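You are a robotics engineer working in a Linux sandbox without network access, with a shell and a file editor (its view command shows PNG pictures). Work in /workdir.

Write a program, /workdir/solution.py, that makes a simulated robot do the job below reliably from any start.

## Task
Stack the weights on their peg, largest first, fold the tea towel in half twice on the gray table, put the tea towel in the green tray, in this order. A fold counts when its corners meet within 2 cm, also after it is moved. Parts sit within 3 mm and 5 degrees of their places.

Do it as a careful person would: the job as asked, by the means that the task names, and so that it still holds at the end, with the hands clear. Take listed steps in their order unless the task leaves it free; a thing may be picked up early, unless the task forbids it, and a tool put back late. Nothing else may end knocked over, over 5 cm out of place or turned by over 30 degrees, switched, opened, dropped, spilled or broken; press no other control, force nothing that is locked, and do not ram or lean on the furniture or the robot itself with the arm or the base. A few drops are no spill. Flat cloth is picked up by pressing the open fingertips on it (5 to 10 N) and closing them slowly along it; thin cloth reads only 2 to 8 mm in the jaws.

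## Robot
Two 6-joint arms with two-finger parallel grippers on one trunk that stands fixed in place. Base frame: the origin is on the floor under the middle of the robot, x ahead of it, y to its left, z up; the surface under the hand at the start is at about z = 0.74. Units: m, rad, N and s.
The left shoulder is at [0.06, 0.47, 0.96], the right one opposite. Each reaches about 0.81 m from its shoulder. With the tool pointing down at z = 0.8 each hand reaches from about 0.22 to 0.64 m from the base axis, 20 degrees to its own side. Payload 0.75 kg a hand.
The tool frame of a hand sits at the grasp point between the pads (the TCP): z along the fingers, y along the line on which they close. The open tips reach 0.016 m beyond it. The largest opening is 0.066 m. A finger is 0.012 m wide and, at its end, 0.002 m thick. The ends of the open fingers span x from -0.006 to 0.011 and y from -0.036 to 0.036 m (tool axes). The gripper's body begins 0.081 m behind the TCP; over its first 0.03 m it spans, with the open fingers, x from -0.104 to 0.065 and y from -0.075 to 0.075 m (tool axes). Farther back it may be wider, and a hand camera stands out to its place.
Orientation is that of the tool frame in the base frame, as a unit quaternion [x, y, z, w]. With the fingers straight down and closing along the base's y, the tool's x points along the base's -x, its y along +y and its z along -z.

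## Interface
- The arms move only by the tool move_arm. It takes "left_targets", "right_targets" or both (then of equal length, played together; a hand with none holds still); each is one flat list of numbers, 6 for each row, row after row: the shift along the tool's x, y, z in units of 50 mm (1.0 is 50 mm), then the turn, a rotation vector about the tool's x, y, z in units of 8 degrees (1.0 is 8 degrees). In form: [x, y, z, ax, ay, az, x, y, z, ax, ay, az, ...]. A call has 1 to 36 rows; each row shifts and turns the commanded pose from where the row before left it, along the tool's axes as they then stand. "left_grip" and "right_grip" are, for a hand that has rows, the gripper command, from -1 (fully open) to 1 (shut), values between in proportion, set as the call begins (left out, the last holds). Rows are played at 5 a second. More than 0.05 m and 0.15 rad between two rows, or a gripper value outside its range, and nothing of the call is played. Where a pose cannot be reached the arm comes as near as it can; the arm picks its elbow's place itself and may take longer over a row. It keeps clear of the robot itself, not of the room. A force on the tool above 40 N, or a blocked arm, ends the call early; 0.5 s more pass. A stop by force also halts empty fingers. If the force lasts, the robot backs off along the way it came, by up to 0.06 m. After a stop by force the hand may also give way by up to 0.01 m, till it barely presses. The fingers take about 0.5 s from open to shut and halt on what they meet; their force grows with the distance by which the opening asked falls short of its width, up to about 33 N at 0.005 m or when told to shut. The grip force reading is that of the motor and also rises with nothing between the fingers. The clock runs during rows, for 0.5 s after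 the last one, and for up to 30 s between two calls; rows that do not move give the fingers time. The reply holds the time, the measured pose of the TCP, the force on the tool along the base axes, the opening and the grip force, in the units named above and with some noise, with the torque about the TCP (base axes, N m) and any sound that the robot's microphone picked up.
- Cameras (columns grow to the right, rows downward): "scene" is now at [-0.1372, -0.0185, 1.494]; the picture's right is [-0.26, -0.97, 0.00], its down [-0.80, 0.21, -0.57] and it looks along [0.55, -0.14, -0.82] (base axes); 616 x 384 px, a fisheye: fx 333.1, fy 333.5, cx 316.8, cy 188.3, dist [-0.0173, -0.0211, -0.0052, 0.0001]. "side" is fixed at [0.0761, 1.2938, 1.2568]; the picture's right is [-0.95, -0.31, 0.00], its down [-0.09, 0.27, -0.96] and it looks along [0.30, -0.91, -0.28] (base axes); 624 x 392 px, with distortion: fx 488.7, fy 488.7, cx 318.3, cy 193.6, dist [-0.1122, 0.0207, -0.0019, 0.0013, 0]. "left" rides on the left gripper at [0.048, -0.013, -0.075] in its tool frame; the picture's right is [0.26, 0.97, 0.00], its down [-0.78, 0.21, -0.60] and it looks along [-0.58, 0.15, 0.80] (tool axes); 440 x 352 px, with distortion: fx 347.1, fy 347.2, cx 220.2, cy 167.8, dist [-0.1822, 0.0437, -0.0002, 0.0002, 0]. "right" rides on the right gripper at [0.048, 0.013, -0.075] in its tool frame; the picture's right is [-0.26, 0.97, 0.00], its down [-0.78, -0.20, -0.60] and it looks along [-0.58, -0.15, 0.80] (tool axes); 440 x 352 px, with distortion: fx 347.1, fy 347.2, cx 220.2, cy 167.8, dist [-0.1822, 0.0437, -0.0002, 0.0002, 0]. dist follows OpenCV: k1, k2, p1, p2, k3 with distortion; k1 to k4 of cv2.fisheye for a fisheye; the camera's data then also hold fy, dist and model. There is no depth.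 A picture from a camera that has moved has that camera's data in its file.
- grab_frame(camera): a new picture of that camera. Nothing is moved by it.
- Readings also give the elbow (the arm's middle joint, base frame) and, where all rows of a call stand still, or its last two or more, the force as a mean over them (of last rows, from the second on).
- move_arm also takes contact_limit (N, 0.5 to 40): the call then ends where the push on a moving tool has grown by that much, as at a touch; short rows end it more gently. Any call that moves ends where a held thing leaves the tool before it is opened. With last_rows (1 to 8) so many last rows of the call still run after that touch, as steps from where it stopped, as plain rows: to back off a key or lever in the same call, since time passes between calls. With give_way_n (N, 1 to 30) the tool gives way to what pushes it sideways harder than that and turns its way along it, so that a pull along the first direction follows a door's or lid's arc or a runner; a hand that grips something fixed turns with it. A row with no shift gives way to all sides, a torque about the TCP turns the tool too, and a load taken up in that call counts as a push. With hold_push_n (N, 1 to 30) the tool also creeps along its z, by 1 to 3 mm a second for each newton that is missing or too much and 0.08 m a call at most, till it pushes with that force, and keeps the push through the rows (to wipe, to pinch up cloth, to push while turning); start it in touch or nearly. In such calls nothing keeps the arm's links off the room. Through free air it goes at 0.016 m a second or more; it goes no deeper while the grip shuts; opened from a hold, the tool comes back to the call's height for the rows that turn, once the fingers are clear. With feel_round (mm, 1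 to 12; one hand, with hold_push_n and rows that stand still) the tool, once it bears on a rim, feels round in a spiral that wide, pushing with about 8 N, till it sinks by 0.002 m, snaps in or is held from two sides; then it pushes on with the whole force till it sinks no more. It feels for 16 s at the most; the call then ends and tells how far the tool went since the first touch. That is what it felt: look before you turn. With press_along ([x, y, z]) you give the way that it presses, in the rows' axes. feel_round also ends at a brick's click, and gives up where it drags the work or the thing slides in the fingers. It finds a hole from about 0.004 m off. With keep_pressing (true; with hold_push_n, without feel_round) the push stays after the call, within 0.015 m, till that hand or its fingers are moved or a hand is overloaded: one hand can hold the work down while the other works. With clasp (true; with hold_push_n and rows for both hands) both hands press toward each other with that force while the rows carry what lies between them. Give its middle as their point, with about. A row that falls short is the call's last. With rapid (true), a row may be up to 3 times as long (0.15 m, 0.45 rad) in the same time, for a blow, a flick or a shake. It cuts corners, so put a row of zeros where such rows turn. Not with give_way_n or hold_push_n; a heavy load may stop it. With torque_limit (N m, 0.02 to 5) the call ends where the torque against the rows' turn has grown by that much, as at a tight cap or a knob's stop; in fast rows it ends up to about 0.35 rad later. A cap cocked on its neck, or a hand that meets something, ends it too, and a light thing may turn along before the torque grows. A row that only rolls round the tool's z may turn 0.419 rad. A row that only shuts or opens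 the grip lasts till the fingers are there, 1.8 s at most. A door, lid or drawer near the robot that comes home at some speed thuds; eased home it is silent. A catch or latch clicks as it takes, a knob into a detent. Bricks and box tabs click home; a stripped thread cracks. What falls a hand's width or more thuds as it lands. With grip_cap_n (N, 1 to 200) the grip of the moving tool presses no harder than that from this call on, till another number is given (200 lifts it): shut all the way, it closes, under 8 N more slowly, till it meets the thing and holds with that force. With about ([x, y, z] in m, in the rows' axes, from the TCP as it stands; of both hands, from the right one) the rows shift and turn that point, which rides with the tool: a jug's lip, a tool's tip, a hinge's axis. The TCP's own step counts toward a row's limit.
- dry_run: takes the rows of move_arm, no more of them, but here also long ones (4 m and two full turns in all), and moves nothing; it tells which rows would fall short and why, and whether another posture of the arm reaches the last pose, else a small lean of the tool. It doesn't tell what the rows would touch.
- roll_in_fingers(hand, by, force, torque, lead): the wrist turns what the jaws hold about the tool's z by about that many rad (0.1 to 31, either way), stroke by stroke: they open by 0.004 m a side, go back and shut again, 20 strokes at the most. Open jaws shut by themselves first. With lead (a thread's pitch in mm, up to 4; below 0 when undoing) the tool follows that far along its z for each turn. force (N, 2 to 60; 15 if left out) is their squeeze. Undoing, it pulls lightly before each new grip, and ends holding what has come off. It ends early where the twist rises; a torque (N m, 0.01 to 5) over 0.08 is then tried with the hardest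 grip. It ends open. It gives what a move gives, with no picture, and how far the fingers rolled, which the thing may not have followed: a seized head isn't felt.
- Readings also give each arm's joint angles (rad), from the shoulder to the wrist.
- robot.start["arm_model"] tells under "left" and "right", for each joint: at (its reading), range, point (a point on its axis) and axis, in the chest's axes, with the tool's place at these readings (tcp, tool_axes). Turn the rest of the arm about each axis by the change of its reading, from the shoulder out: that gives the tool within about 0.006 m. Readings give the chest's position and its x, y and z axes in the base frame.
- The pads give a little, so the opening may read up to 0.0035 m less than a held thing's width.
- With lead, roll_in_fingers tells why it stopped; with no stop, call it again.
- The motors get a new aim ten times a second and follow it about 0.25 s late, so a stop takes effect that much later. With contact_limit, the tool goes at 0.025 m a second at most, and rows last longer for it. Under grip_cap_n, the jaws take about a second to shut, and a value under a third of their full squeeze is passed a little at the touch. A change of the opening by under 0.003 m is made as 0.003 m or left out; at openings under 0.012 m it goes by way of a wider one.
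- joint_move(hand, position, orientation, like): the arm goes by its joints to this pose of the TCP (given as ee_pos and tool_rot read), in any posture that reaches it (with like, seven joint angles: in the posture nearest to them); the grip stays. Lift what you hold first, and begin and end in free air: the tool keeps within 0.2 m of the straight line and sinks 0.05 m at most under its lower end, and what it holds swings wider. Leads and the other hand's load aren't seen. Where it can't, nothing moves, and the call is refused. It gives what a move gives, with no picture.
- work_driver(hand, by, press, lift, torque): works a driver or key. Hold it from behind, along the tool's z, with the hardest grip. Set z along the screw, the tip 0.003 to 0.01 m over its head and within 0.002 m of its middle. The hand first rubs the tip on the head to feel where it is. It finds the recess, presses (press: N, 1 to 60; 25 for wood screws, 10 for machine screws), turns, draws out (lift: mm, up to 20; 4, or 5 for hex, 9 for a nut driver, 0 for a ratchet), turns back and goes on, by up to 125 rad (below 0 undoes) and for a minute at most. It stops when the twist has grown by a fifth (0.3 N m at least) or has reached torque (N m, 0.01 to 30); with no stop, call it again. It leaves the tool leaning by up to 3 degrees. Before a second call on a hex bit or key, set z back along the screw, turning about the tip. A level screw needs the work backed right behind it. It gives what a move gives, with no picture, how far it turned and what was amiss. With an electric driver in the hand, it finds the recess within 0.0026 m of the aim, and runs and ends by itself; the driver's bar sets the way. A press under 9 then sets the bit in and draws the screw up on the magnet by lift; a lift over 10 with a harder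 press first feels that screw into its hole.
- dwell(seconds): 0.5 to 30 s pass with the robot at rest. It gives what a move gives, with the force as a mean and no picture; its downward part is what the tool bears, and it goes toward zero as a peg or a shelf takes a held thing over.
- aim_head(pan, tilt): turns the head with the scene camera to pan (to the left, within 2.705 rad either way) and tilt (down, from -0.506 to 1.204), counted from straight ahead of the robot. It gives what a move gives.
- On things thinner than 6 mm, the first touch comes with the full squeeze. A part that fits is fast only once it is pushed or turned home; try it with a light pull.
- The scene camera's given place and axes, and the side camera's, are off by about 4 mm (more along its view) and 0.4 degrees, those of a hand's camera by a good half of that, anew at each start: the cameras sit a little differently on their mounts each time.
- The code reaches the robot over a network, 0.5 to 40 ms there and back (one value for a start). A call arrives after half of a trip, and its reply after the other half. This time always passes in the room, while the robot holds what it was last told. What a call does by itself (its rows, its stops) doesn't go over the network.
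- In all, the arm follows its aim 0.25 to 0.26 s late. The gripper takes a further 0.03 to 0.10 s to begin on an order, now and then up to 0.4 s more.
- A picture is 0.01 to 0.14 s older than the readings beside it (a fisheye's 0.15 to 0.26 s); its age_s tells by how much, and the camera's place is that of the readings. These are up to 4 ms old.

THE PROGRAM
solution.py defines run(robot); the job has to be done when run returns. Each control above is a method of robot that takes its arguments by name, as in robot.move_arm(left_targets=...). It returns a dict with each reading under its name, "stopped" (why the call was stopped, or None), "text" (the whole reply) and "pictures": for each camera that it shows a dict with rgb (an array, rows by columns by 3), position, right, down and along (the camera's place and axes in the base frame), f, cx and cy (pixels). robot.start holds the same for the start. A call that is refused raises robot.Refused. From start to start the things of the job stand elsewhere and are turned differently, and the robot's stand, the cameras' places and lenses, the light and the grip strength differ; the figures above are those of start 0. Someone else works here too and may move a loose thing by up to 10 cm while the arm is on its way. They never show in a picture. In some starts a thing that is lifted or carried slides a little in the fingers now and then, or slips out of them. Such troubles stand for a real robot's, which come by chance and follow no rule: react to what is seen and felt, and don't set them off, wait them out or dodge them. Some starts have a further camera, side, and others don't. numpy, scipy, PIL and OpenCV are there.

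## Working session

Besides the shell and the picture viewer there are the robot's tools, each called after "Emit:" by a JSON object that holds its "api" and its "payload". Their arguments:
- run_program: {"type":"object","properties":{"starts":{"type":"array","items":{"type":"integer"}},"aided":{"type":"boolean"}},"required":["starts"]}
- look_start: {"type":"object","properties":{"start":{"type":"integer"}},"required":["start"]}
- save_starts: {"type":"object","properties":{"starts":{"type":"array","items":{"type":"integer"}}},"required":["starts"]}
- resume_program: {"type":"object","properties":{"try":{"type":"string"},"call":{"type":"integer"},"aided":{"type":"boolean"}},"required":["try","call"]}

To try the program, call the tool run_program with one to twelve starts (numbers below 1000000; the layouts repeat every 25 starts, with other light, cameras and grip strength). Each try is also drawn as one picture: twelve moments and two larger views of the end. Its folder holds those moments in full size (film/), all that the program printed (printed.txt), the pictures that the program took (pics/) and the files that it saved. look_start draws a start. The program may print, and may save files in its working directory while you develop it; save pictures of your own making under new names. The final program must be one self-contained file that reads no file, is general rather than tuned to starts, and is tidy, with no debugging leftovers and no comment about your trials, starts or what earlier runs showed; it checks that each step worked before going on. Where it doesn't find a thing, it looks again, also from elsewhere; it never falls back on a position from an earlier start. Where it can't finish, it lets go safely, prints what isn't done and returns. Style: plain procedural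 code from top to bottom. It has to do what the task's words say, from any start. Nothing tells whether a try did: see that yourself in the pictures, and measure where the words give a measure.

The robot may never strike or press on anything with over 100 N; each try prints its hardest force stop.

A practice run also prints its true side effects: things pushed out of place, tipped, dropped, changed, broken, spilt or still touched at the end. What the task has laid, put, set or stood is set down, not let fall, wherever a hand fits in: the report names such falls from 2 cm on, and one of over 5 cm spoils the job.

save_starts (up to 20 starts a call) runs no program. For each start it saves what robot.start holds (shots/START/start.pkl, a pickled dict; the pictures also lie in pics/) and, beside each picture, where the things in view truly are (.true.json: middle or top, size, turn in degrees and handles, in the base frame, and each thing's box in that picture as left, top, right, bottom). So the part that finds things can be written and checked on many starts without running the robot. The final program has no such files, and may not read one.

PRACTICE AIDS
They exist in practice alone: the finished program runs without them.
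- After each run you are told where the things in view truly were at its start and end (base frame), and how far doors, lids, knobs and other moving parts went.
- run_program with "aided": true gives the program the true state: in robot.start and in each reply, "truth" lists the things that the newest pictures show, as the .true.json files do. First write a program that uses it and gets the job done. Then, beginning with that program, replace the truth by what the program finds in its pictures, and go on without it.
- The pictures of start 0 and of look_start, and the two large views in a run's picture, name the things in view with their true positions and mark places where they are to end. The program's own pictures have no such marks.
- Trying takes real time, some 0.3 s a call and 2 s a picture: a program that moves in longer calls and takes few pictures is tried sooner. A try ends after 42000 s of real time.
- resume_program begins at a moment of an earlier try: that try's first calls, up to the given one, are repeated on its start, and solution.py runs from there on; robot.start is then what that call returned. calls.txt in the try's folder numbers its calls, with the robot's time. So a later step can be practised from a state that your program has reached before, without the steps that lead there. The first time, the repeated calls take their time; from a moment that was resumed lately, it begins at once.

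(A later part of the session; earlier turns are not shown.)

```bash
cd /workdir && cat src/60_towel.py
```

```text
# ---------------------------------------------------------------- holding cloth

def holds_cloth(arm):
    return 0.0008 < arm["width"] < 0.012


def press_down(robot, arms, push):
    """Lower the fingertips till each hand pushes with about that force."""
    stiffness = np.array([43, 265, 227, 78, 37, 10.0])
    for attempt in range(5):
        plans = []
        for arm in arms:
            lack = push - (arm["force"][2] if attempt else 2.0)
            if abs(lack) > 2.5:
                aim = inverse(arm, arm["aim"], arm["q"])
                step = forward(arm, arm["q"])[1][:3].T @ (-min(lack, 12) * UP) / stiffness
                plans.append((arm, [forward(arm, aim + part * step)[0] for part in (0.35, 0.7, 1.0)]))
        if not plans:
            break
        demand(play(robot, plans))


def feel_down(robot, arm):
    """Lower the hand in small steps till it touches something."""
    limit = max(arm["force"][2], 2.0) + 6.0
    for _ in range(8):
        demand(play(robot, [(arm, [shifted(arm["aim"], -depth * UP) for depth in (0.002, 0.004)])]))
        if arm["force"][2] > limit:
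            break


def close_slowly(robot, arms, widths):
    """Close the jaws step by step. Returns whether nothing slipped on the way."""
    aims, smooth = [(arm, [arm["aim"]]) for arm in arms], True
    for width in widths:
        if play(robot, aims, [width] * len(arms), grip_cap_n=30):
            play(robot, aims, [width] * len(arms))
            smooth = False
    return smooth


def drag_cloth(robot, arm, point, shift, yaw):
    """Press the open fingertips on the cloth and slide it over the table."""
    pose = leaned_out(arm, on_table(point), attitude(yaw), np.cross(UP, heading(yaw)), 0.02)
    go(robot, arm, shifted(pose, 0.17 * UP), shifted(pose, 0.04 * UP), width=0.05)
    go(robot, arm, shifted(pose, 0.008 * UP), speed=0.06)
    press_down(robot, [arm], 9)
    play(robot, [(arm, [shifted(arm["aim"], part * shift) for part in np.linspace(0.1, 1, 10)])])
    go(robot, arm, shifted(arm["pose"], 0.04 * UP), speed=0.06)
    park(robot, [arm])


def rolled(out, roll, lean=0.0):
    """Tool axes that close along `out`, with the hand tipped over that way by `roll` and the fingers leaning ahead."""
    return turn(roll * np.cross(UP, out)) @ attitude(bearing(np.cross(UP, out)), lean)


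# ---------------------------------------------------------------- folding the towel

def flat_towel_crossings(picture):
    """The crossings of the stripes as [left, right] of [near, far], or None."""
    towel = find_flat_towel(picture)
    if towel is None:
        return None
    along = towel["axes"][0] * np.sign(towel["axes"][0][1])
    across = np.cross(along, UP)
    found = [find_crossing(picture, towel["middle"] + side * (TOWEL_LENGTH / 2 - STRIPE_INSET) * along
                           + far * (TOWEL_WIDTH / 2 - STRIPE_INSET) * across, along, across)
             for side in (1, -1) for far in (-1, 1)]
    hidden = [k for k, place in enumerate(found) if place is None]
    if len(hidden) > 1:
        return None
    for k in hidden:
        found[k] = found[k ^ 1] + found[k ^ 2] - found[k ^ 3]
    return np.reshape(found, (2, 2, 3))


def pinch_middle_line(robot, arms, head, stack):
    """Pinch the flat towel at both ends of its long middle line. Returns the picture taken beforehand."""
    for push, opening in ((13, 0.041), (14, 0.043), (15, 0.044), (16, 0.045), (17, 0.046), (18, 0.047)):
        park(robot, arms)
        picture = scene_picture(robot, head)
        crossings = flat_towel_crossings(picture)
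        if crossings is None:
            look_aside(robot, picture)
            continue
        along = unit(crossings[0].mean(0) - crossings[1].mean(0))
        across = np.cross(along, UP)
        rucks = CROSSING_SPAN - (crossings[:, 1] - crossings[:, 0]) @ across
        print('rucks', mm(rucks))  #D
        if rucks.max() > 0.011:
            k = rucks.argmax()
            drag_cloth(robot, arms[k], crossings[k, 0], -(rucks[k] + 0.012) * across, bearing(across))
            continue
        grasps = []
        for arm, ends, side, inset, lean in zip(arms, crossings, (1, -1), (PINCH_INSET - 0.0015, PINCH_INSET), (0.2, 0.5)):
            point = on_table(ends.mean(0) + 0.002 * across + side * (STRIPE_INSET - inset) * along)
            poses = [leaned_out(arm, point, attitude(bearing(-side * along), lean - less), across, 0.02)
                     for less in np.arange(0, 0.55, 0.1)]
            grasps.append((arm, max(poses, key=lambda pose: min(hand_gap(pose, opening, stack), 0.01))))
            print('gaps', mm([hand_gap(pose, opening, stack) for pose in poses]))  #D
        report(robot, arms, 'flat', [carry(pose, FINGERTIPS) for _, pose in grasps])  #D
        demand(travel(robot, [(arm, [shifted(pose, 0.17 * UP), shifted(pose, 0.06 * UP)]) for arm, pose in grasps],
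                      widths=[opening] * 2))
        check = scene_picture(robot, head)
        if all(find_crossing(check, place, along, across, 0.005) is None for place in crossings[:, 0]):
            continue
        demand(travel(robot, [(arm, [shifted(pose, 0.006 * UP)]) for arm, pose in grasps], speed=0.08))
        press_down(robot, arms, push)
        smooth = close_slowly(robot, arms, [*np.linspace(opening, 0.014, 4)[1:], 0.0])
        report(robot, arms, 'pinch')  #D
        if smooth and all(holds_cloth(arm) for arm in arms):
            return picture
        set_jaws(robot, arms, opening)
    raise Trouble("could not pinch the flat towel")


def fold_lengthwise(robot, arms, corner):
    """Lift the towel by its middle line and lay it down doubled, with its open right corners at the given place."""
    left, right = (fingertips(arm) for arm in arms)
    square = turn(np.cross(unit(left - right), LEFT)[2] * UP)
    starts = [corner - 0.04 * AHEAD + (PINCH_INSET + span) * LEFT for span in (np.linalg.norm(left - right), 0.0)]
    holds = [(arm, on_table(fingertips(arm)), start, square @ arm["pose"][:3, :3]) for arm, start in zip(arms, starts)]
    demand(travel(robot, [(arm, [leaned_out(arm, here + lift, axes, AHEAD) for lift in ([0, 0, 0.12], [-0.02, 0, 0.2])])
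                          for arm, here, _, axes in holds], speed=0.1))
    demand(travel(robot, [(arm, [leaned_out(arm, start + [-0.015, 0, 0.2], axes)]) for arm, _, start, axes in holds],
                  speed=0.12, rest=2))
    report(robot, arms, 'hang', [fingertips(arm) for arm in arms])  #D
    slope = [[-0.015, 0, 0.157], [0.01, 0, 0.14], [0.058, 0, 0.13], [0.16, 0, 0.027], [0.178, 0, 0.013]]
    demand(travel(robot, [(arm, [leaned_out(arm, start + step, axes, AHEAD) for step in slope])
                          for arm, _, start, axes in holds], speed=0.1))
    report(robot, arms, 'fold1')  #D
    if not all(holds_cloth(arm) for arm in arms):
        raise Trouble("the towel slipped from the fingers during the first fold")


def take_right_end(robot, arms, corner):
    """Stand the strip's right end on edge; the left hand holds it up while the right slides down to clamp both layers."""
    left, right = arms
    hinge = unit(corner - on_table(fingertips(left)))
    upward, inward, _ = turn(hinge * 1.5).T
    normal = np.cross(inward, upward)
    foot = corner + 0.006 * UP
    lying, standing = right["pose"], frame(foot, pointing(0.81 * inward - 0.58 * upward, -normal))
    go(robot, right, *[tips_at(foot + turn(hinge * 1.5 * part) @ [0.145, PINCH_INSET, 0], between(lying, standing, part)[:3, :3])
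                       for part in (0.25, 0.5, 0.75, 1.0)], speed=0.1)
    set_jaws(robot, [left], OPENING, rows=1)
    clamp = tips_at(foot + 0.045 * inward + 0.133 * upward, pointing(-0.64 * inward - 0.76 * upward, normal))
    back = -clamp[:3, 2]
    go(robot, left, shifted(left["pose"], 0.12 * UP), shifted(clamp, 0.07 * back + 0.03 * UP),
       shifted(clamp, 0.05 * back), speed=0.15)
    go(robot, left, shifted(clamp, -0.003 * inward), speed=0.08)
    close_slowly(robot, [left], [0.02, 0.0])
    if not holds_cloth(left):
        raise Trouble("the left hand missed the towel's crease")
    level = frame(foot, pointing(np.cos(END_LEAN) * inward + np.sin(END_LEAN) * upward, -normal))

    def astride(depth, height, part=1.0):
        return tips_at(foot + depth * inward + height * upward + 0.004 * normal, between(standing, level, part)[:3, :3])

    for depth, least in ((0.034, 0.0019), (0.047, 0.0019), (0.057, 0.0018), (0.047, 0.0017)):
        set_jaws(robot, [right], 0.055, rows=1)
        report(robot, arms, 'r-open')  #D
        go(robot, right, astride(depth - 0.003, 0.122, 0.6), astride(depth, 0.102), speed=0.07)
        set_jaws(robot, [right], 0.018, rows=1)
        report(robot, arms, 'r-mid')  #D
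        go(robot, right, astride(END_DEPTH, END_HOLD), speed=0.05)
        report(robot, arms, 'r-in')  #D
        close_slowly(robot, [right], [0.0, 0.0])
        report(robot, arms, 'r-shut')  #D
        if holds_cloth(right) and right["width"] > least:
            break
        set_jaws(robot, [right], OPENING, rows=1)
        go(robot, right, astride(-0.03, END_HOLD), astride(-0.03, 0.16, 0.5), astride(PINCH_INSET, 0.16, 0.5), speed=0.1)
    else:
        raise Trouble("the right hand missed the towel's end")
    set_jaws(robot, [left], OPENING, rows=1)
    go(robot, left, shifted(left["pose"], 0.05 * back + 0.03 * UP),
       frame([corner[0] + 0.08, 0.2, TABLE_Z + 0.16], attitude(-np.pi / 2, 0.4)))


def end_offset(picture, arm, across, before):
    """How far the held end's crossing is from its usual place under the fingertips; as before if a drooping corner hides it."""
    usual = fingertips(arm) - 0.0275 * across - 0.017 * UP
    place = find_crossing(picture, usual, UP, across, 0.02)
    return before if place is None or abs((place - usual) @ across) > 0.009 else place - usual


def fold_across(robot, arms, head, target):
    """Draw the strip by its right end till the left corners lie at the target, then lay that end onto them."""
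    (left, right), out, offset = arms, -LEFT, np.zeros(3)

    def hold(point, roll=0.0):
        return leaned_out(right, point, rolled(out, roll, END_LEAN))

    def crossing_near(point, height, radius):
        place = find_crossing(scene_picture(robot, head), on_table(point, height), out, np.cross(UP, out), radius)
        if place is None:
            place = find_crossing(hand_picture(robot, left), on_table(point, height), out, np.cross(UP, out), radius)
        return place

    def over(point, way, height):
        aside = offset @ across
        return hold(on_table(point + (0.03 - aside) * across + (way - 0.6 * aside + 0.9 * offset[2]) * out, height))

    top = on_table(target + END_HOLD * AHEAD + 0.28 * out, 0.24)
    go(robot, right, hold(on_table(fingertips(right) + 0.04 * LEFT + 0.05 * AHEAD, 0.14), 0.9), hold(top, 0.2), speed=0.1)
    for _ in range(4):
        lower = crossing_near(target + 0.04 * AHEAD + 0.02 * out, 0.003, 0.07)
        if lower is None or not holds_cloth(right):
            raise Trouble("lost the towel while drawing it into place")
        lack = (target + 0.034 * out - lower) @ out
        report(robot, arms, 'up')  #D
        if lack < 0.006:
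            break
        top = top + lack * out
        go(robot, right, hold(top, 0.2), speed=0.1)
    out = stripe_way(scene_picture(robot, head), lower, out)
    across = np.cross(UP, out)
    go(robot, right, over(lower, 0.203, 0.205), over(lower, 0.143, 0.15), speed=0.1)
    offset = end_offset(hand_picture(robot, left), right, across, offset)
    print('out', mm(out), 'held', mm(offset))  #D
    go(robot, right, over(lower, 0.193, 0.195), over(lower, 0.133, 0.15), over(lower, 0.073, 0.09), speed=0.1, rest=2)
    picture = hand_picture(robot, left)
    report(robot, arms, 'half')  #D
    offset, moved = end_offset(picture, right, across, offset), crossing_near(lower, 0.003, 0.02)
    lower = lower if moved is None else moved
    aim = find_crossing(picture, lower, out, across, 0.006)
    print('aim', aim is not None and mm(aim - lower), mm(offset))  #D
    aim = lower if aim is None else aim
    go(robot, right, over(aim, 0.021, 0.035), over(aim, 0.007, 0.019), speed=0.06)
    settle(robot, [(right, over(aim, 0.007, 0.019))], within=0.0015, tries=3)
    hand_picture(robot, arms[0])  #D
    report(robot, arms, 'down', [fingertips(right) - carry(over(aim, 0.007, 0.019), FINGERTIPS), right['force'] / 1000])  #D
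    set_jaws(robot, [right], OPENING, rows=1)
    go(robot, right, over(aim, 0.007, 0.07), over(aim, 0.1, 0.15), speed=0.1)
    report(robot, arms, 'fold2')  #D
    upper = crossing_near(lower, 0.007, 0.035)
    if upper is None or np.linalg.norm((upper - lower)[:2]) > 0.02:
        raise Trouble("the towel's corners do not meet")
    return upper, out


def fold_towel(robot, arms, head, stand):
    """Fold the towel twice, clear of the tray and the stack. Returns where its stripes cross and the way to its last crease."""
    picture = pinch_middle_line(robot, arms, head, stack_points(stand, len(WEIGHTS)))
    tray, edge = find_tray(picture), find_table_edge(picture)
    rim = box_points(tray, TRAY_HALF, TRAY_HEIGHT) if tray else np.zeros((0, 3))
    for near in np.arange(0.31, 0.235, -0.01):
        bound = rim[rim[:, 0] < near + 0.18, 1].max(initial=-1.0)
        if bound < -0.34 or near < edge + 0.025:
            break
    end = max(-0.21, bound + 0.01, -0.17 - max(0.0, near - 0.26))
    if stand[0, 3] < near + 0.26:
        end = min(end, stand[1, 3] - 0.07 - TOWEL_LENGTH)
    corner = on_table([max(near, 0.265), end])
    wrist = near + END_HOLD - arms[1]["wrist"] * np.sin(END_LEAN) - arms[1]["shoulder"][0]
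    limit = arms[1]["shoulder"][1] + np.sqrt((REACH - 0.008) ** 2 - wrist ** 2) + END_DEPTH
    print('plan', edge, near, bound, end, limit)  #D
    fold_lengthwise(robot, arms, corner)
    take_right_end(robot, arms, corner)
    return fold_across(robot, arms, head, on_table([near, np.clip(bound + 0.36, limit - 0.03, limit)]))


# ---------------------------------------------------------------- into the tray

def take_crease(robot, arm, crease, out, roll, clearance):
    """Slide the lower finger under the crease of the folded towel and close the jaws on all layers."""
    axes = rolled(out, roll)
    side = np.array([0, -np.sign(axes[2, 1]) / 2, 0])

    def lower_tip_at(depth, height, width=OPENING):
        return frame(on_table(crease - depth * out, height) - axes @ (FINGERTIPS + width * side), axes)

    zigzag = (0.004, 0.01), (0.013, -0.01), (0.021, 0.01), (0.028, -0.01), (0.03, 0.01), (0.03, 0.0)
    go(robot, arm, lower_tip_at(-0.014, 0.1), width=OPENING)
    go(robot, arm, lower_tip_at(-0.014, 0.012), speed=0.1)
    feel_down(robot, arm)
    height = carry(arm["pose"], FINGERTIPS + OPENING * side)[2] - TABLE_Z + clearance
    go(robot, arm, lower_tip_at(-0.014, height), speed=0.05, free=False)
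    settle(robot, [(arm, lower_tip_at(-0.014, height))])
    report(robot, [arm], 't-ready', [crease, height * UP])  #D
    for _ in range(3):
        strokes = [shifted(lower_tip_at(depth, height), sway * np.cross(UP, out)) for depth, sway in zigzag]
        if not try_go(robot, arm, *strokes, speed=0.025, free=False, contact_limit=12):
            break
        height += 0.002
        go(robot, arm, shifted(arm["pose"], 0.004 * UP), speed=0.05, free=False)
    report(robot, [arm], 't-in')  #D
    for width, depth, lift in ((0.04, 0.032, 0.012), (0.018, 0.035, 0.022), (0.0, 0.037, 0.03)):
        pose = lower_tip_at(depth, height + lift, width)
        for _ in range(2):
            if not try_go(robot, arm, pose, width=width, speed=0.05, rest=0, free=False, grip_cap_n=30):
                break
    set_jaws(robot, [arm], 0.0, rows=1)
    report(robot, [arm], 't-shut')  #D
    return holds_cloth(arm)


def trailing(path, way):
    """The direction that a towel, drawn along this path like a trailer, has at each of its points."""
    ways = []
    for start, end in zip(path, path[1:]):
        for _ in range(20):
            way = unit(0.14 * way + (end - start) / 20)
        ways.append(way)
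    return ways


def path_into(tray, here, way):
    """Waypoints and the hand's directions by which the towel is drawn over the tray's short side and ends up along the tray."""
    middle, axis = tray["middle"], tray["axis"]
    across, choices = np.cross(UP, axis), []
    for before in (0.135, 0.1, 0.07):
        for swerve in np.arange(-0.06, 0.061, 0.01):
            path = [here, middle - before * axis + swerve * across, middle + 0.02 * axis + 0.6 * swerve * across,
                    middle + CREASE_PLACE * axis]
            ways = trailing(path, way)
            path[-1] = path[-1] + CREASE_PLACE * (ways[-1] @ across + CREASE_STEER / 2) * across
            cost = max(0.15, abs(ways[-1] @ across)) + abs(swerve) - 0.5 * before + max(0.0, 0.35 - unit(path[1] - here) @ way)
            choices.append((cost, path[1:], [ways[0], *(turn(CREASE_STEER * UP) @ way for way in ways[1:])]))
    return min(choices, key=lambda choice: choice[0])[1:]


def grasp_folded(robot, arms, head, crossing, out):
    """Take the folded towel by its last crease, having drawn it away from the tray if the hand has no room. Returns the tray."""
    (left, right), misses = arms, 0
    for attempt in range(8):
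        park(robot, arms)
        picture = scene_picture(robot, head)
        tray, found = find_tray(picture), find_crossing(picture, crossing, out, np.cross(UP, out), 0.12)
        if tray is None or found is None:
            look_aside(robot, picture)
            continue
        crossing, out = found, stripe_way(picture, found, out)
        across = np.cross(UP, out)
        crease = on_table(crossing + 0.036 * across + 0.178 * out)
        rim = box_points(tray, TRAY_HALF, TRAY_HEIGHT) - crease
        room = (rim @ out)[np.abs(rim @ across) < 0.045].min(initial=1.0)
        print('room', room, mm(out))  #D
        if room < 0.12 and attempt < 3:
            drag_cloth(robot, left, crossing + 0.025 * across, (room - 0.165) * out, bearing(out))
            crossing = crossing + 0.7 * (room - 0.165) * out
            report(robot, arms, 'nudged')  #D
            continue
        held = take_crease(robot, right, crease, out, np.interp(room, [0.075, 0.15], [0.65, 1.0]), 0.001 if misses else 0.003)
        picture = scene_picture(robot, head)
        found = find_crossing(picture, crossing - 0.015 * out, out, across, 0.025)
        shoved = 0.0 if found is None else (crossing - found) @ out
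        print('shoved', mm(shoved))  #D
        if held and shoved < 0.008 + 0.003 * misses:
            return find_tray(picture, tray) or tray
        misses += 1
        set_jaws(robot, [right], OPENING, rows=1)
        go(robot, right, shifted(right["pose"], 0.04 * out), speed=0.06)
    raise Trouble("could not grasp the folded towel")


def lies_in_tray(picture, tray):
    """Whether the tray's middle is covered and its rim is bare."""
    tray = find_tray(picture, tray) or tray
    points = box_points(tray, TRAY_HALF - 0.004, TRAY_HEIGHT - 0.004)
    green = sample(greenness(balanced(picture["rgb"])), project(picture, points[None]))[0] > 0.15
    depth = depth_in(tray, TRAY_HALF, points)
    print('in tray', green[depth < 0.009].mean(), green[depth > 0.05].mean())  #D
    return green[depth < 0.009].mean() > 0.8 and green[depth > 0.05].mean() < 0.3


def put_in_tray(robot, arms, head, crossing, out):
    """Draw the folded towel by its crease over the tray's rim, low and briskly so that its layers keep together."""
    right, tray = arms[1], grasp_folded(robot, arms, head, crossing, out)

    def hold(point, height, way, roll):
        for give in np.arange(0, CREASE_TILT + roll, 0.03):
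            axes = turn(min(give, CREASE_TILT) * way) @ rolled(way, min(roll, roll + CREASE_TILT - give))
            if overreach(right, tips_at(on_table(point, height), axes)) < -0.01:
                break
        return leaned_out(right, on_table(point, height), axes)

    here, out = on_table(fingertips(right)), -heading(bearing(right["pose"][:3, 2]))
    (gate, inside, end), ways = path_into(tray, here, out)
    way = ways[2]
    go(robot, right, hold(here + 0.03 * unit(gate - here), 0.06, out, 0.7), hold(gate, 0.065, ways[0], 0.7),
       hold(inside, 0.06, ways[1], 0.7), hold(end - 0.003 * way, 0.05, way, 0.65), speed=0.16)
    report(robot, [right], 't-end', [gate, inside, end, *ways])  #D
    seen = find_tray(scene_picture(robot, head), tray) or tray
    if np.linalg.norm(seen["middle"] - tray["middle"]) > 0.025:
        lifted, tray, way = hold(end - 0.15 * way, 0.26, way, 0.2), seen, seen["axis"]
        end = tray["middle"] + CREASE_PLACE * way
        slope = (0.2, 0.26), (0.19, 0.21), (0.0, 0.06)
        go(robot, right, lifted, *[hold(end - back * way, height, way, 0.2) for back, height in slope], speed=0.1)
    go(robot, right, hold(end, 0.03, way, 0.3), hold(end, 0.017, way, 0.2), speed=0.08)
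    report(robot, [right], 't-down')  #D
    set_jaws(robot, [right], 0.03, rows=1)
    go(robot, right, hold(end + 0.005 * way, 0.035, way, 0.2), hold(end + 0.01 * way, 0.1, way, 0.2), speed=0.08)
    park(robot, arms)
    report(robot, [right], 'tray')  #D
    if not lies_in_tray(scene_picture(robot, head), tray):
        raise Trouble("the towel does not lie within the tray")
```

```bash
cd /workdir && sed -n 295,315p runs/049_start163/calls.txt | cut -c1-260; ls runs/049_start163/pics | tail -12; cat dev/t_v.py; grep -n "fold1" runs/049_start*/out.txt | cut -c1-200; grep -n "plan" runs/049_start*/out.txt | cut -c1-200
```

```text
295 401.9 s grab_frame
296 402.0 s grab_frame
297 406.8 s move_arm
298 409.4 s move_arm
299 409.4 s grab_frame
300 409.4 s grab_frame
301 413.5 s move_arm
302 413.5 s grab_frame
303 413.6 s grab_frame
304 416.6 s move_arm
305 418.1 s move_arm
306 422.3 s move_arm
307 424.3 s move_arm
308 425.4 s move_arm
309 426.4 s move_arm
310 432.9 s move_arm
311 434.2 s move_arm
312 440.3 s move_arm
330_right.json
330_right.png
331_scene.json
331_scene.png
334_right.json
334_right.png
335_scene.json
335_scene.png
337_right.json
337_right.png
338_scene.json
338_scene.png
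# t_v.py cam scale cols run:call,call.. : pictures of a dev run, newest at or before these calls
from kn import *
ims=[];lab=[]
for a in sys.argv[4:]:
    r,cs=a.split(':'); L=load(r); C=[x for x in L[1:] if x[0]!='note']
    import re
    tags={}
    for l in open(f'/workdir/runs/{r}/out.txt'):
        m=re.match(r'\[(\d+) \S+ \*\* (\S+)',l)
        if m: tags.setdefault(m[2],int(m[1]))
    for c in cs.split(','):
        n=tags[c] if c in tags else int(c)
        for cam in sys.argv[1].split(','):
            p=[x[2]['pictures'][cam] for x in C[:n] if x[0]=='grab_frame' and cam in x[2]['pictures']][-1]; im=bgr(p)
            if cam=='scene': im=cv2.resize(im[110:300,170:408],(440,352),interpolation=cv2.INTER_CUBIC)
            ims.append(im); lab.append(r[9:]+':'+c)
mont(ims,int(sys.argv[3]),'/workdir/view/a.png',float(sys.argv[2]),lab)
runs/049_start157/out.txt:125:[284 380s] ** fold1 pairs [[0,12,0],[-2,12,1]] e [14,443,-1] spread 455 at [273,313] 0.771 0.51 [1.9, 1.9] 
runs/049_start163/out.txt:138:[303 414s] ** fold1 pairs [[-3,10,0],[-5,14,1]] e [0,442,-1] spread 454 at [310,137] 0.768 0.51 [2.2, 2.6] 
runs/049_start164/out.txt:132:[300 404s] ** fold1 pairs [[0,13,3],[-2,13,1]] e [18,442,1] spread 455 at [291,262] 0.769 0.51 [2.2, 2.4] 
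runs/049_start166/out.txt:124:[272 365s] ** fold1 pairs [[-3,11,0],[-3,12,1]] e [8,442,-1] spread 454 at [300,236] 0.769 0.51 [2.3, 2.6] 
runs/049_start167/out.txt:136:[301 406s] ** fold1 pairs [[4,13,-2],[-1,14,1]] e [2,442,1] spread 455 at [268,272] 0.769 0.52 [1.4, 2.4] 
runs/049_start168/out.txt:148:[326 451s] ** fold1 pairs [[2,11,0],[-2,12,1]] e [-3,442,-1] spread 453 at [270,270] 0.767 0.51 [2.3, 2.3] 
runs/049_start170/out.txt:123:[274 375s] ** fold1 pairs [[0,12,0],[-2,14,1]] e [-2,442,-1] spread 455 at [268,261] 0.768 0.51 [2.0, 2.2] 
runs/049_start171/out.txt:118:[266 363s] ** fold1 pairs [[2,13,0],[-2,13,1]] e [5,443,-1] spread 456 at [267,276] 0.769 0.51 [2.1, 2.4] 
runs/049_start172/out.txt:123:[284 360s] ** fold1 pairs [[2,12,0],[-2,12,1]] e [9,443,-1] spread 455 at [310,238] 0.768 0.5 [2.4, 2.4] 
runs/049_start182/out.txt:146:[321 433s] ** fold1 pairs [[-1,12,0],[-2,13,1]] e [12,442,-1] spread 455 at [270,273] 0.77 0.51 [2.1, 2.5] 
runs/049_start185/out.txt:126:[282 384s] ** fold1 pairs [[-5,14,0],[-9,13,1]] e [9,442,-1] spread 456 at [320,236] 0.774 0.52 [2.9, 2.3] 
runs/049_start199/out.txt:145:[320 425s] ** fold1 pairs [[-1,12,0],[-5,13,1]] e [-5,442,9] spread 455 at [310,234] 0.772 0.51 [2.0, 2.3] 
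runs/049_start157/out.txt:123:[277 368s] plan 0.2360000000000001 0.25999999999999995 -0.14007041594703482 -0.1300704159470348 0.03985483795876019
runs/049_start163/out.txt:136:[296 402s] plan 0.2220000000000001 0.31 -0.3998334814183214 -0.3081211866150949 0.004177222395940129
runs/049_start164/out.txt:130:[293 392s] plan 0.2320000000000001 0.27999999999999997 -0.34297871074120756 -0.18999999999999997 0.026903565764998395
runs/049_start166/out.txt:122:[265 353s] plan 0.2360000000000001 0.3 -1.0 -0.21 0.01223794074010063
runs/049_start167/out.txt:134:[294 394s] plan 0.2320000000000001 0.24999999999999994 -0.3505640611935919 -0.17 0.04641263212326489
runs/049_start168/out.txt:146:[319 439s] plan 0.2280000000000001 0.24999999999999994 -0.2773291788703567 -0.17 0.045990860243890076
runs/049_start170/out.txt:121:[267 362s] plan 0.18800000000000006 0.26999999999999996 -0.38525313195580585 -0.17999999999999997 0.03349863493538694
runs/049_start171/out.txt:116:[259 351s] plan 0.2320000000000001 0.24999999999999994 -0.28030923498305077 -0.17 0.04621258373306906
runs/049_start172/out.txt:121:[277 347s] plan 0.28000000000000014 0.3 -0.2587839689214122 -0.21 0.011970159201025822
runs/049_start182/out.txt:144:[314 420s] plan 0.17800000000000005 0.23999999999999994 -0.1908232417617925 -0.17 0.05230511801617902
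runs/049_start185/out.txt:124:[275 372s] plan 0.2280000000000001 0.31 -0.4383253215816406 -0.21 0.004256575355394178
runs/049_start199/out.txt:143:[313 413s] plan 0.2320000000000001 0.31 -0.4219999999999997 -0.21 0.004251006013082127
```

View /workdir/runs/049_start163/film.png

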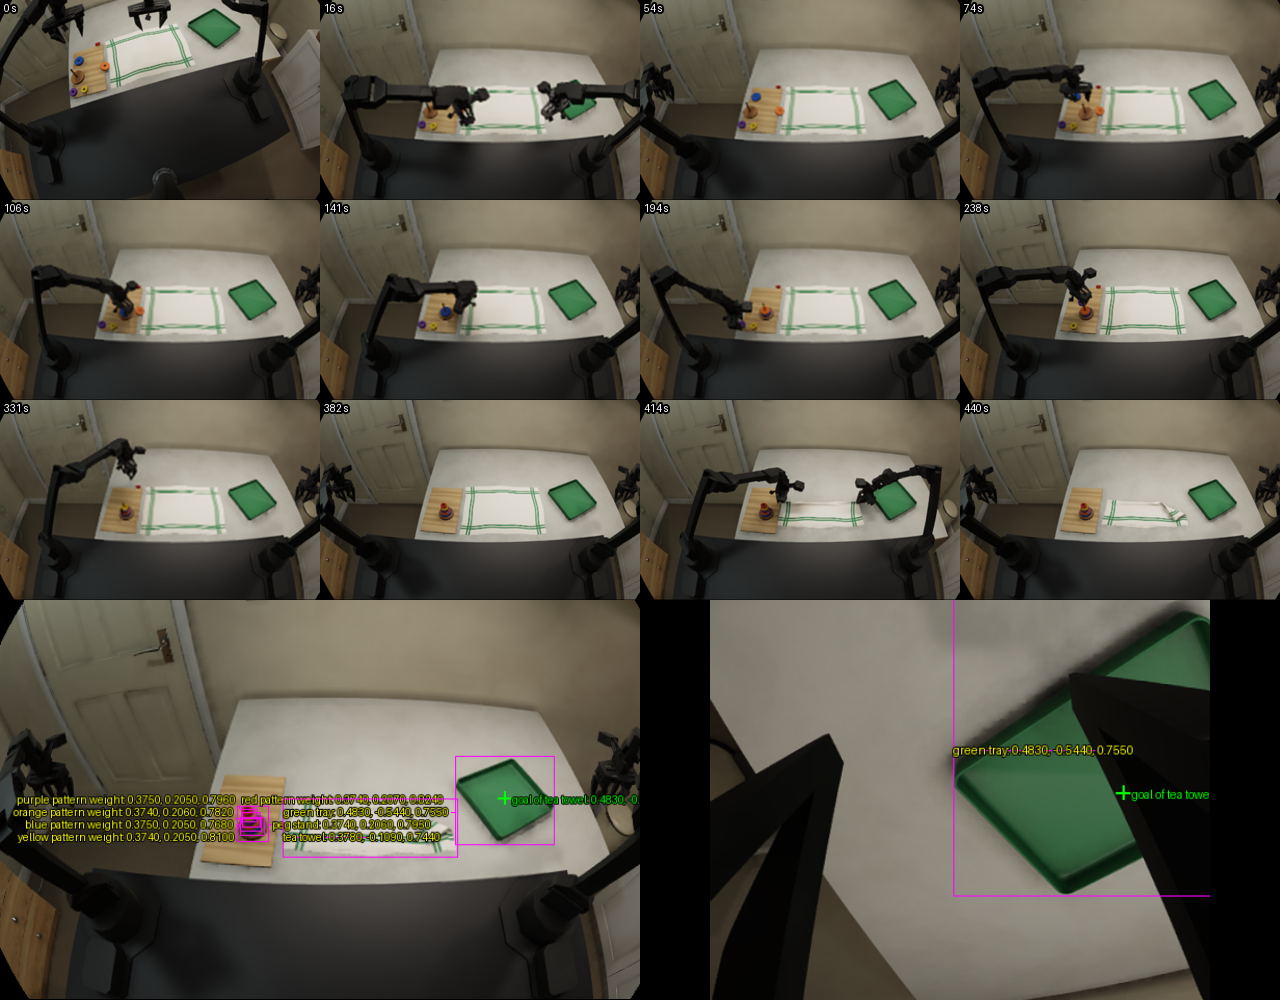

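```bash
cd /workdir && cat src/10_head.py src/20_geom.py src/30_motion.py src/70_main.py
```

```text
"""Stack the ring weights on their peg, fold the tea towel twice and lay it in the green tray.

The arms and cameras are first calibrated on the towel's stripes. The left hand then threads the weights, measuring each
weight and the peg with its camera. Both hands lift the towel by its middle line for the first fold; the right hand lays
one end onto the other for the second fold and draws the folded towel into the tray.

Poses are 4 x 4 matrices in the base frame unless said otherwise. Units are m, rad, N and s.
"""
import cv2
import numpy as np
from scipy.linalg import block_diag
from scipy.optimize import least_squares
from scipy.spatial.transform import Rotation

AHEAD, LEFT, UP = np.eye(3)
TABLE_Z = 0.74

# The robot; points on the hand are in the tool frame.
JOINTS = [0, 1, 3, 4, 5, 6]
REACH = 0.585
OPENING = 0.066
FINGERTIPS = np.array([0.003, 0.0, 0.016])
FINGER_CORNER = np.array([0.009, 0.033, 0.016])
HAND_OUTLINE = np.array([[-0.104, 0.0, -0.1], [0.065, 0.0, -0.1], [0.0, -0.075, -0.1], [0.0, 0.075, -0.1]])
TRUNK_FRONT = 0.178
BEARING_FORCE = 14
HEAD_TILT = 0.88

# The weights, largest first, their stand and the board under it. Hues are (middle, spread) in degrees.
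WEIGHTS = ["blue", "orange", "purple", "yellow", "red"]
RADIUS = dict(blue=0.029, orange=0.0255, purple=0.022, yellow=0.0185, red=0.015, stand=0.04)
HUE = dict(blue=(222, 15), orange=(24, 8), purple=(264, 17), yellow=(52, 9), red=(2, 12), stand=(26, 8))
THICKNESS, BORE = 0.014, 0.006
BASE_HEIGHT, PEG_TOP, PEG_RADIUS = 0.012, 0.092, 0.005
WEIGHT_HOLD = np.array([0.003, 0.0, 0.0113])
LEAN_ALLOWANCE = 0.005
SAFE_HEIGHT = 0.14
BOARD_HALF = np.array([0.15, 0.095])
BOARD_HEIGHT = 0.009

# The towel, its double stripes, and how it is held for the first fold, for the second, and on its way into the tray.
TOWEL_LENGTH, TOWEL_WIDTH = 0.443, 0.316
STRIPE, STRIPE_INSET, CROSSING_SPAN = 0.0067, 0.043, 0.2365
PINCH_INSET = 0.0145
END_HOLD, END_DEPTH, END_LEAN = 0.07, 0.023, -0.2
CREASE_PLACE, CREASE_TILT, CREASE_STEER = 0.073, 0.33, -0.16

# The tray.
TRAY_HALF = np.array([0.135, 0.115])
TRAY_HEIGHT = 0.03


class Trouble(Exception):
    """A step of the job could not be done."""
# ---------------------------------------------------------------- geometry

def unit(v):
    v = np.asarray(v, float)
    return v / (np.linalg.norm(v, axis=-1, keepdims=True) + 1e-12)


def turn(vector):
    return cv2.Rodrigues(np.asarray(vector, float))[0]


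def turn_vector(matrix):
    return Rotation.from_matrix(matrix).as_rotvec()


def swing(a, b):
    """The smallest turn that takes one direction to another."""
    return turn(unit(np.cross(a, b)) * np.arccos(np.clip(unit(a) @ unit(b), -1, 1)))


def frame(position, rotation=np.eye(3)):
    pose = np.eye(4)
    pose[:3, :3], pose[:3, 3] = rotation, position
    return pose


def carry(pose, points):
    return np.asarray(points) @ pose[:3, :3].T + pose[:3, 3]


def shifted(pose, by):
    return frame(pose[:3, 3] + by, pose[:3, :3])


def between(a, b, part):
    turned = turn(part * turn_vector(b[:3, :3] @ a[:3, :3].T)) @ a[:3, :3]
    return frame(a[:3, 3] + part * (b[:3, 3] - a[:3, 3]), turned)


def heading(angle):
    return np.array([np.cos(angle), np.sin(angle), 0.0])


def bearing(vector):
    return np.arctan2(vector[1], vector[0])


def on_table(point, height=0.0):
    return np.array([point[0], point[1], TABLE_Z + height])


def pointing(along, closing):
    """Tool axes with the fingers along one direction, closing as nearly as can be along another."""
    along = unit(along)
    closing = unit(closing - along * (closing @ along))
    return np.c_[np.cross(closing, along), closing, along]


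def attitude(yaw, lean=0.0, toward=None):
    """Tool axes with the hand camera facing `yaw` and the fingers leaning from straight down `toward` a bearing."""
    pivot = np.cross(heading(yaw if toward is None else toward), UP)
    return turn(lean * pivot) @ turn(yaw * UP) @ np.diag([-1.0, 1.0, -1.0])


# ---------------------------------------------------------------- cameras

def reported_pose(picture):
    axes = np.array([picture["right"], picture["down"], picture["along"]]).T
    return frame(picture["position"], Rotation.from_matrix(axes).as_matrix())


def project(picture, points, pose=None):
    """Pixels of base-frame points; what the lens cannot see lands far outside the picture."""
    pose = picture["pose"] if pose is None else pose
    local = (np.asarray(points) - pose[:3, 3]) @ pose[:3, :3]
    depth = np.maximum(local[..., 2], 1e-4)
    x, y, k = local[..., 0] / depth, local[..., 1] / depth, picture["dist"]
    r2 = x * x + y * y + 1e-12
    if picture["model"] == "fisheye":
        t = np.arctan(np.sqrt(r2))
        gain = t * np.polyval([k[3], k[2], k[1], k[0], 1.0], t * t) / np.sqrt(r2)
        u, v = x * gain, y * gain
    else:
        x, y, r2 = np.clip(x, -3, 3), np.clip(y, -3, 3), np.minimum(r2, 2.0)
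        gain = 1 + r2 * (k[0] + r2 * (k[1] + r2 * k[4]))
        u = x * gain + 2 * k[2] * x * y + k[3] * (r2 + 2 * x * x)
        v = y * gain + k[2] * (r2 + 2 * y * y) + 2 * k[3] * x * y
    return np.stack([u * picture["f"] + picture["cx"], v * picture["fy"] + picture["cy"]], -1)


def rays(picture, pixels, pose=None):
    pose = picture["pose"] if pose is None else pose
    lens = np.array([[picture["f"], 0, picture["cx"]], [0, picture["fy"], picture["cy"]], [0, 0, 1.0]])
    pixels, k = np.asarray(pixels, float).reshape(-1, 1, 2), np.asarray(picture["dist"], float)
    if picture["model"] == "fisheye":
        flat = cv2.fisheye.undistortPoints(pixels, lens, k)
    else:
        flat = cv2.undistortPointsIter(pixels, lens, k, None, None, (cv2.TERM_CRITERIA_COUNT, 20, 0))
    return unit(np.c_[flat.reshape(-1, 2), np.ones(len(flat))]) @ pose[:3, :3].T


def on_level(picture, pixels, z, pose=None):
    """Where the rays of these pixels meet the level plane at height z."""
    pose = picture["pose"] if pose is None else pose
    way = rays(picture, pixels, pose)
    return pose[:3, 3] + way * ((z - pose[2, 3]) / np.minimum(way[:, 2], -1e-3))[:, None]


def sample(image, pixels):
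    """The image's values at a table of pixels; zero outside it."""
    parts = np.array_split(np.asarray(pixels, np.float32), 1 + len(pixels) // 30000)
    return np.concatenate([cv2.remap(image, part[..., 0], part[..., 1], cv2.INTER_LINEAR) for part in parts])


# ---------------------------------------------------------------- arm kinematics

def make_arm(robot, hand):
    start, model = robot.start, robot.start["arm_model"][hand]
    chest = frame(start["chest position"], Rotation.from_matrix(np.array(start["chest axes"]).T).as_matrix())
    tool = chest @ frame(model["tcp"], Rotation.from_matrix(np.array(model["tool_axes"]).T).as_matrix())
    at = np.array(model["at"])[JOINTS]
    arm = dict(hand=hand, at=at, q=at.copy(), range=np.array(model["range"])[JOINTS], tool=tool,
               axes=unit(np.array(model["axis"])[JOINTS]) @ chest[:3, :3].T,
               points=carry(chest, np.array(model["point"])[JOINTS]),
               given_mount=np.linalg.inv(tool) @ reported_pose(start["pictures"][hand]),
               errors=np.zeros(14), way=np.zeros(6), trim=np.zeros(6), aim=tool)
    arm["range"][2, 0] = 0.3
    arm["range"][5] *= 0.99
    arm["shoulder"], arm["wrist"] = arm["points"][1], np.linalg.norm(tool[:3, 3] - arm["points"][4])
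    take_reading(arm, start)
    return arm


def forward(arm, q):
    """Tool pose and Jacobian at these joint angles."""
    rotation, shift, axes, points = np.eye(3), np.zeros(3), [], []
    for axis, point, angle in zip(arm["axes"], arm["points"], q - arm["at"]):
        axes.append(rotation @ axis)
        points.append(rotation @ point + shift)
        rotation = rotation @ turn(axis * angle)
        shift = points[-1] - rotation @ point
    pose = frame(shift, rotation) @ arm["tool"]
    return pose, np.vstack([np.cross(axes, pose[:3, 3] - points).T, np.transpose(axes)])


def inverse(arm, pose, q):
    """Joint angles near q that bring the tool to the pose, or as near as they can."""
    for _ in range(25):
        now, jacobian = forward(arm, q)
        miss = np.r_[pose[:3, 3] - now[:3, 3], turn_vector(pose[:3, :3] @ now[:3, :3].T)]
        if np.abs(miss).max() < 2e-5:
            break
        step = np.linalg.solve(jacobian.T @ jacobian + 1e-6 * np.eye(6), jacobian.T @ miss)
        q = q + step * min(1.0, 0.4 / np.abs(step).max())
        q[:5] = np.clip(q[:5], *arm["range"][:5].T)
    return q


def joint_errors(q, errors):
    """True minus read joint angles: fixed offsets, and the sag of shoulder and elbow as the arm reaches out."""
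    forearm = np.sin(q[1] + q[2])
    return errors[:6] + np.array([0, errors[12] * (np.sin(q[1]) + forearm - 1.3), errors[13] * (forearm - 1), 0, 0, 0])


def true_pose(arm, q, errors=None):
    return forward(arm, q + joint_errors(q, arm["errors"] if errors is None else errors))[0]


def camera_mount(arm, errors):
    given = arm["given_mount"]
    return frame(given[:3, 3] + errors[6:9], turn(errors[9:12]) @ given[:3, :3])


def take_reading(arm, reply):
    hand = arm["hand"]
    arm["read"] = frame(reply[hand + "_ee_pos"], Rotation.from_quat(reply[hand + "_tool_rot"]).as_matrix())
    arm["q"] = inverse(arm, arm["read"], np.array(reply[hand + "_joint angles"])[JOINTS])
    arm["pose"] = true_pose(arm, arm["q"])
    arm["width"], arm["squeeze"] = reply[hand + "_width"], reply[hand + "_grasp_force"]
    arm["force"] = np.array(reply[hand + "_ft_force"])


def overreach(arm, pose):
    """How far the wrist would be beyond its comfortable range; negative within it."""
    out = pose[:3, 3] - arm["wrist"] * pose[:3, 2] - arm["shoulder"]
    return np.linalg.norm(out) + 0.3 * max(0.0, -out[2] - 0.02) - REACH


def drawn_in(arm, pose, margin=0.01):
    """The pose, shifted toward the shoulder as far as reaching it needs."""
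    for _ in range(3):
        inward = -heading(bearing(pose[:3, 3] - arm["wrist"] * pose[:3, 2] - arm["shoulder"]))
        pose = shifted(pose, max(0.0, overreach(arm, pose) + margin) * inward)
    return pose


def fingertips(arm):
    return carry(arm["pose"], FINGERTIPS)


def tips_at(point, axes):
    return frame(point - axes @ FINGERTIPS, axes)


def leaned_out(arm, point, axes, pivot=None, margin=0.004):
    """The pose with the fingertips at a point, leaning outward about the pivot as far as reaching it needs."""
    outward = unit(np.cross(point - arm["shoulder"], UP))
    pivot = outward if pivot is None else pivot * np.sign(pivot @ outward)
    for lean in np.arange(0, 1.0, 0.02):
        pose = tips_at(point, turn(pivot * lean) @ axes)
        if overreach(arm, pose) < -margin:
            break
    return pose
# ---------------------------------------------------------------- motion

def play(robot, plans, widths=None, **options):
    """Play equally long lists of aims, given as (arm, aims). Returns why the motion was stopped, or None."""
    for first in range(0, len(plans[0][1]), 36):
        call = dict(options)
        for k, (arm, aims) in enumerate(plans):
            rows = []
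            for aim in aims[first:first + 36]:
                step = np.linalg.inv(arm["aim"]) @ aim
                shift, twist = step[:3, 3], turn_vector(step[:3, :3])
                part = min(1.0, 0.049 / (np.linalg.norm(shift) + 1e-9), 0.145 / (np.linalg.norm(twist) + 1e-9))
                rows += [*(part * shift / 0.05), *(part * twist / np.radians(8))]
                arm["aim"] = arm["aim"] @ frame(part * shift, turn(part * twist))
            call[arm["hand"] + "_targets"] = [round(float(v), 6) for v in rows]
            if widths is not None:
                call[arm["hand"] + "_grip"] = float(np.clip(1 - 2 * widths[k] / OPENING, -1, 1))
        reply = robot.move_arm(**call)
        stopped = reply["stopped"]
        for arm, _ in plans:
            take_reading(arm, reply)
            short = any(key.startswith(arm["hand"]) and "out of reach" in key for key in reply)
            if short and np.linalg.norm(arm["aim"][:3, 3] - arm["read"][:3, 3]) > 0.025:
                stopped = stopped or f"the {arm['hand']} hand cannot reach its goal"
            if short or reply["stopped"]:
                arm["aim"], arm["way"] = arm["read"], np.zeros(6)
        if stopped:
            return stopped
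    return None


def joint_lag(q, way):
    """How far friction and gravity keep each joint from its aim, for joints that last turned this way."""
    out = np.sin(q[1] + 0.2) + np.sin(q[1] + q[2]) - 1.1
    return np.array([0.0025, 0.015 + 0.006 * out, 0.008, 0.003, 0.003, 0.003]) * way - [0, 0.003 + 0.02 * out, 0, 0, 0, 0]


def lead_aims(arm, poses):
    """Aims that take the true tool along these poses: each joint is led by as much as it lags."""
    q, aims = arm["q"], []
    for pose in poses:
        goal = inverse(arm, pose, q + joint_errors(q, arm["errors"])) - joint_errors(q, arm["errors"])
        arm["way"] = np.clip(arm["way"] + (goal - q) / 0.002, -1, 1)
        aims.append(forward(arm, np.clip(goal + joint_lag(goal, arm["way"]) + arm["trim"], *arm["range"].T))[0])
        q = goal
    return aims


def learn_trim(arm):
    """After a move through free air, note the part of the lag that joint_lag does not explain."""
    lag = inverse(arm, arm["aim"], arm["q"]) - arm["q"]
    arm["trim"] += 0.7 * (np.clip(lag - joint_lag(arm["q"], arm["way"]), -0.06, 0.06) - arm["trim"])


def travel(robot, routes, speed=0.2, rest=1, widths=None, free=True, **options):
    """Move arms together through equally many waypoints, given as (arm, poses), easing in and out."""
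    paths = [[arm["pose"]] + list(poses) for arm, poses in routes]
    legs = [max(max(np.linalg.norm(path[i + 1][:3, 3] - path[i][:3, 3]) / speed,
                    np.linalg.norm(turn_vector(path[i + 1][:3, :3] @ path[i][:3, :3].T)) / min(0.6, 6 * speed))
                for path in paths) for i in range(len(paths[0]) - 1)]
    marks = np.r_[0, np.cumsum(np.maximum(legs, 1e-6))]
    count = int(np.ceil(marks[-1] * 5)) + 1
    pace = np.minimum(1.0, 0.5 * np.minimum(np.arange(count) + 1, count - np.arange(count)))
    places = np.interp(np.cumsum(pace) / pace.sum() * marks[-1], marks, np.arange(len(marks)))
    plans = []
    for (arm, _), path in zip(routes, paths):
        index = np.minimum(places.astype(int), len(legs) - 1)
        aims = lead_aims(arm, [drawn_in(arm, between(path[i], path[i + 1], at - i), -0.008) for i, at in zip(index, places)])
        plans.append((arm, aims + aims[-1:] * rest))
    stopped = play(robot, plans, widths, **options)
    if free and not stopped:
        for arm, _ in routes:
            learn_trim(arm)
    return stopped


def settle(robot, goals, within=0.001, tries=4):
    """Nudge hands, given as (arm, pose), till their readings show them at the pose or bearing on something."""
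    for _ in range(tries):
        plans = []
        for arm, pose in goals:
            miss = pose[:3, 3] - arm["pose"][:3, 3]
            if np.linalg.norm(miss * [1, 1, 0.7]) < within or arm["force"][2] > BEARING_FORCE:
                continue
            levers, step = forward(arm, arm["q"])[1][:3], np.zeros(6)
            steer = max([0, 1, 4], [0, 1, 3], key=lambda joints: abs(np.linalg.det(levers[:, joints])))
            step[steer] = np.clip(np.linalg.lstsq(levers[:, steer], miss, rcond=0.06)[0], -0.04, 0.04)
            step *= np.abs(step) * np.linalg.norm(levers, axis=0) > 0.5 * within
            way = np.where(step == 0, arm["way"], np.clip(arm["way"] + 1.5 * np.sign(step), -1, 1))
            step += joint_lag(arm["q"], way) - joint_lag(arm["q"], arm["way"])
            arm["way"] = way
            plans.append((arm, [forward(arm, inverse(arm, arm["aim"], arm["q"]) + step)[0]] * 2))
        if not plans:
            return None
        stopped = play(robot, plans)
        if stopped:
            return stopped
    return None


def try_go(robot, arm, *poses, width=None, **options):
    return travel(robot, [(arm, poses)], widths=None if width is None else [width], **options)


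def ease_down(robot, arm, pose):
    """Lower the hand gently to a pose or onto what is in its way. Returns how far above the pose it has stayed."""
    for _ in range(3):
        height = arm["pose"][2, 3]
        if not try_go(robot, arm, pose, speed=0.025, free=False, contact_limit=16) or height - arm["pose"][2, 3] < 0.002:
            break
    return arm["pose"][2, 3] - pose[2, 3]


def demand(stopped):
    if stopped:
        raise Trouble(stopped)


def go(robot, arm, *poses, **options):
    demand(try_go(robot, arm, *poses, **options))


def set_jaws(robot, arms, width, rows=3, **options):
    return play(robot, [(arm, [arm["aim"]] * rows) for arm in arms], [width] * len(arms), **options)


def hand_picture(robot, arm):
    picture = dict(robot.grab_frame(camera=arm["hand"])["pictures"][arm["hand"]])
    picture["q"] = inverse(arm, reported_pose(picture) @ np.linalg.inv(arm["given_mount"]), arm["q"])
    picture["tool"] = true_pose(arm, picture["q"])
    picture["pose"] = picture["tool"] @ camera_mount(arm, arm["errors"])
    picture["hand"], picture["width"] = arm["hand"], arm["width"]
    return picture


def scene_picture(robot, head):
    picture = dict(robot.grab_frame(camera="scene")["pictures"]["scene"])
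    picture["pose"] = reported_pose(picture) @ head
    return picture


def look_aside(robot, picture):
    """Turn the head a little from where it was for this picture, to see the table anew."""
    pan = bearing(picture["along"])
    robot.aim_head(pan=float(pan - 0.2 if pan > -0.3 else 0.2), tilt=HEAD_TILT)


def park(robot, arms):
    """Lift the hands and take them out of the head camera's view of the table."""
    routes = []
    for arm in arms:
        lifted = shifted(arm["pose"], max(0.0, TABLE_Z + 0.17 - arm["pose"][2, 3]) * UP)
        routes.append((arm, [lifted, frame([0.27, 1.4 * arm["shoulder"][1], TABLE_Z + 0.27], attitude(0.0))]))
    travel(robot, routes, widths=[OPENING] * len(arms))
# ---------------------------------------------------------------- the job

def let_go(robot, arms):
    """Set down whatever the hands hold and take them away."""
    for arm in arms:
        if arm["squeeze"] > 3 and arm["width"] > 0.0008:
            ease_down(robot, arm, shifted(arm["pose"], on_table(fingertips(arm), 0.01) - fingertips(arm)))
            set_jaws(robot, [arm], min(OPENING, arm["width"] + 0.02))
    park(robot, arms)


def run(robot):
    arms = [make_arm(robot, hand) for hand in ("left", "right")]
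    undone = ["stacking the weights", "folding the tea towel", "putting the tea towel in the tray"]
    try:
        head = calibrate(robot, arms)
        note('cal', arms=arms, head=head)  #D
        stand = stack_weights(robot, arms[0], head)
        note('stand', stand=stand)  #D
        undone.pop(0)
        crossing, out = fold_towel(robot, arms, head, stand)
        undone.pop(0)
        put_in_tray(robot, arms, head, crossing, out)
        print("The weights are stacked and the folded tea towel lies in the tray.")
    except (Trouble, robot.Refused, ValueError, cv2.error) as trouble:
        print(f"Not done: {', '.join(undone)} ({trouble}).")
        let_go(robot, arms)
```

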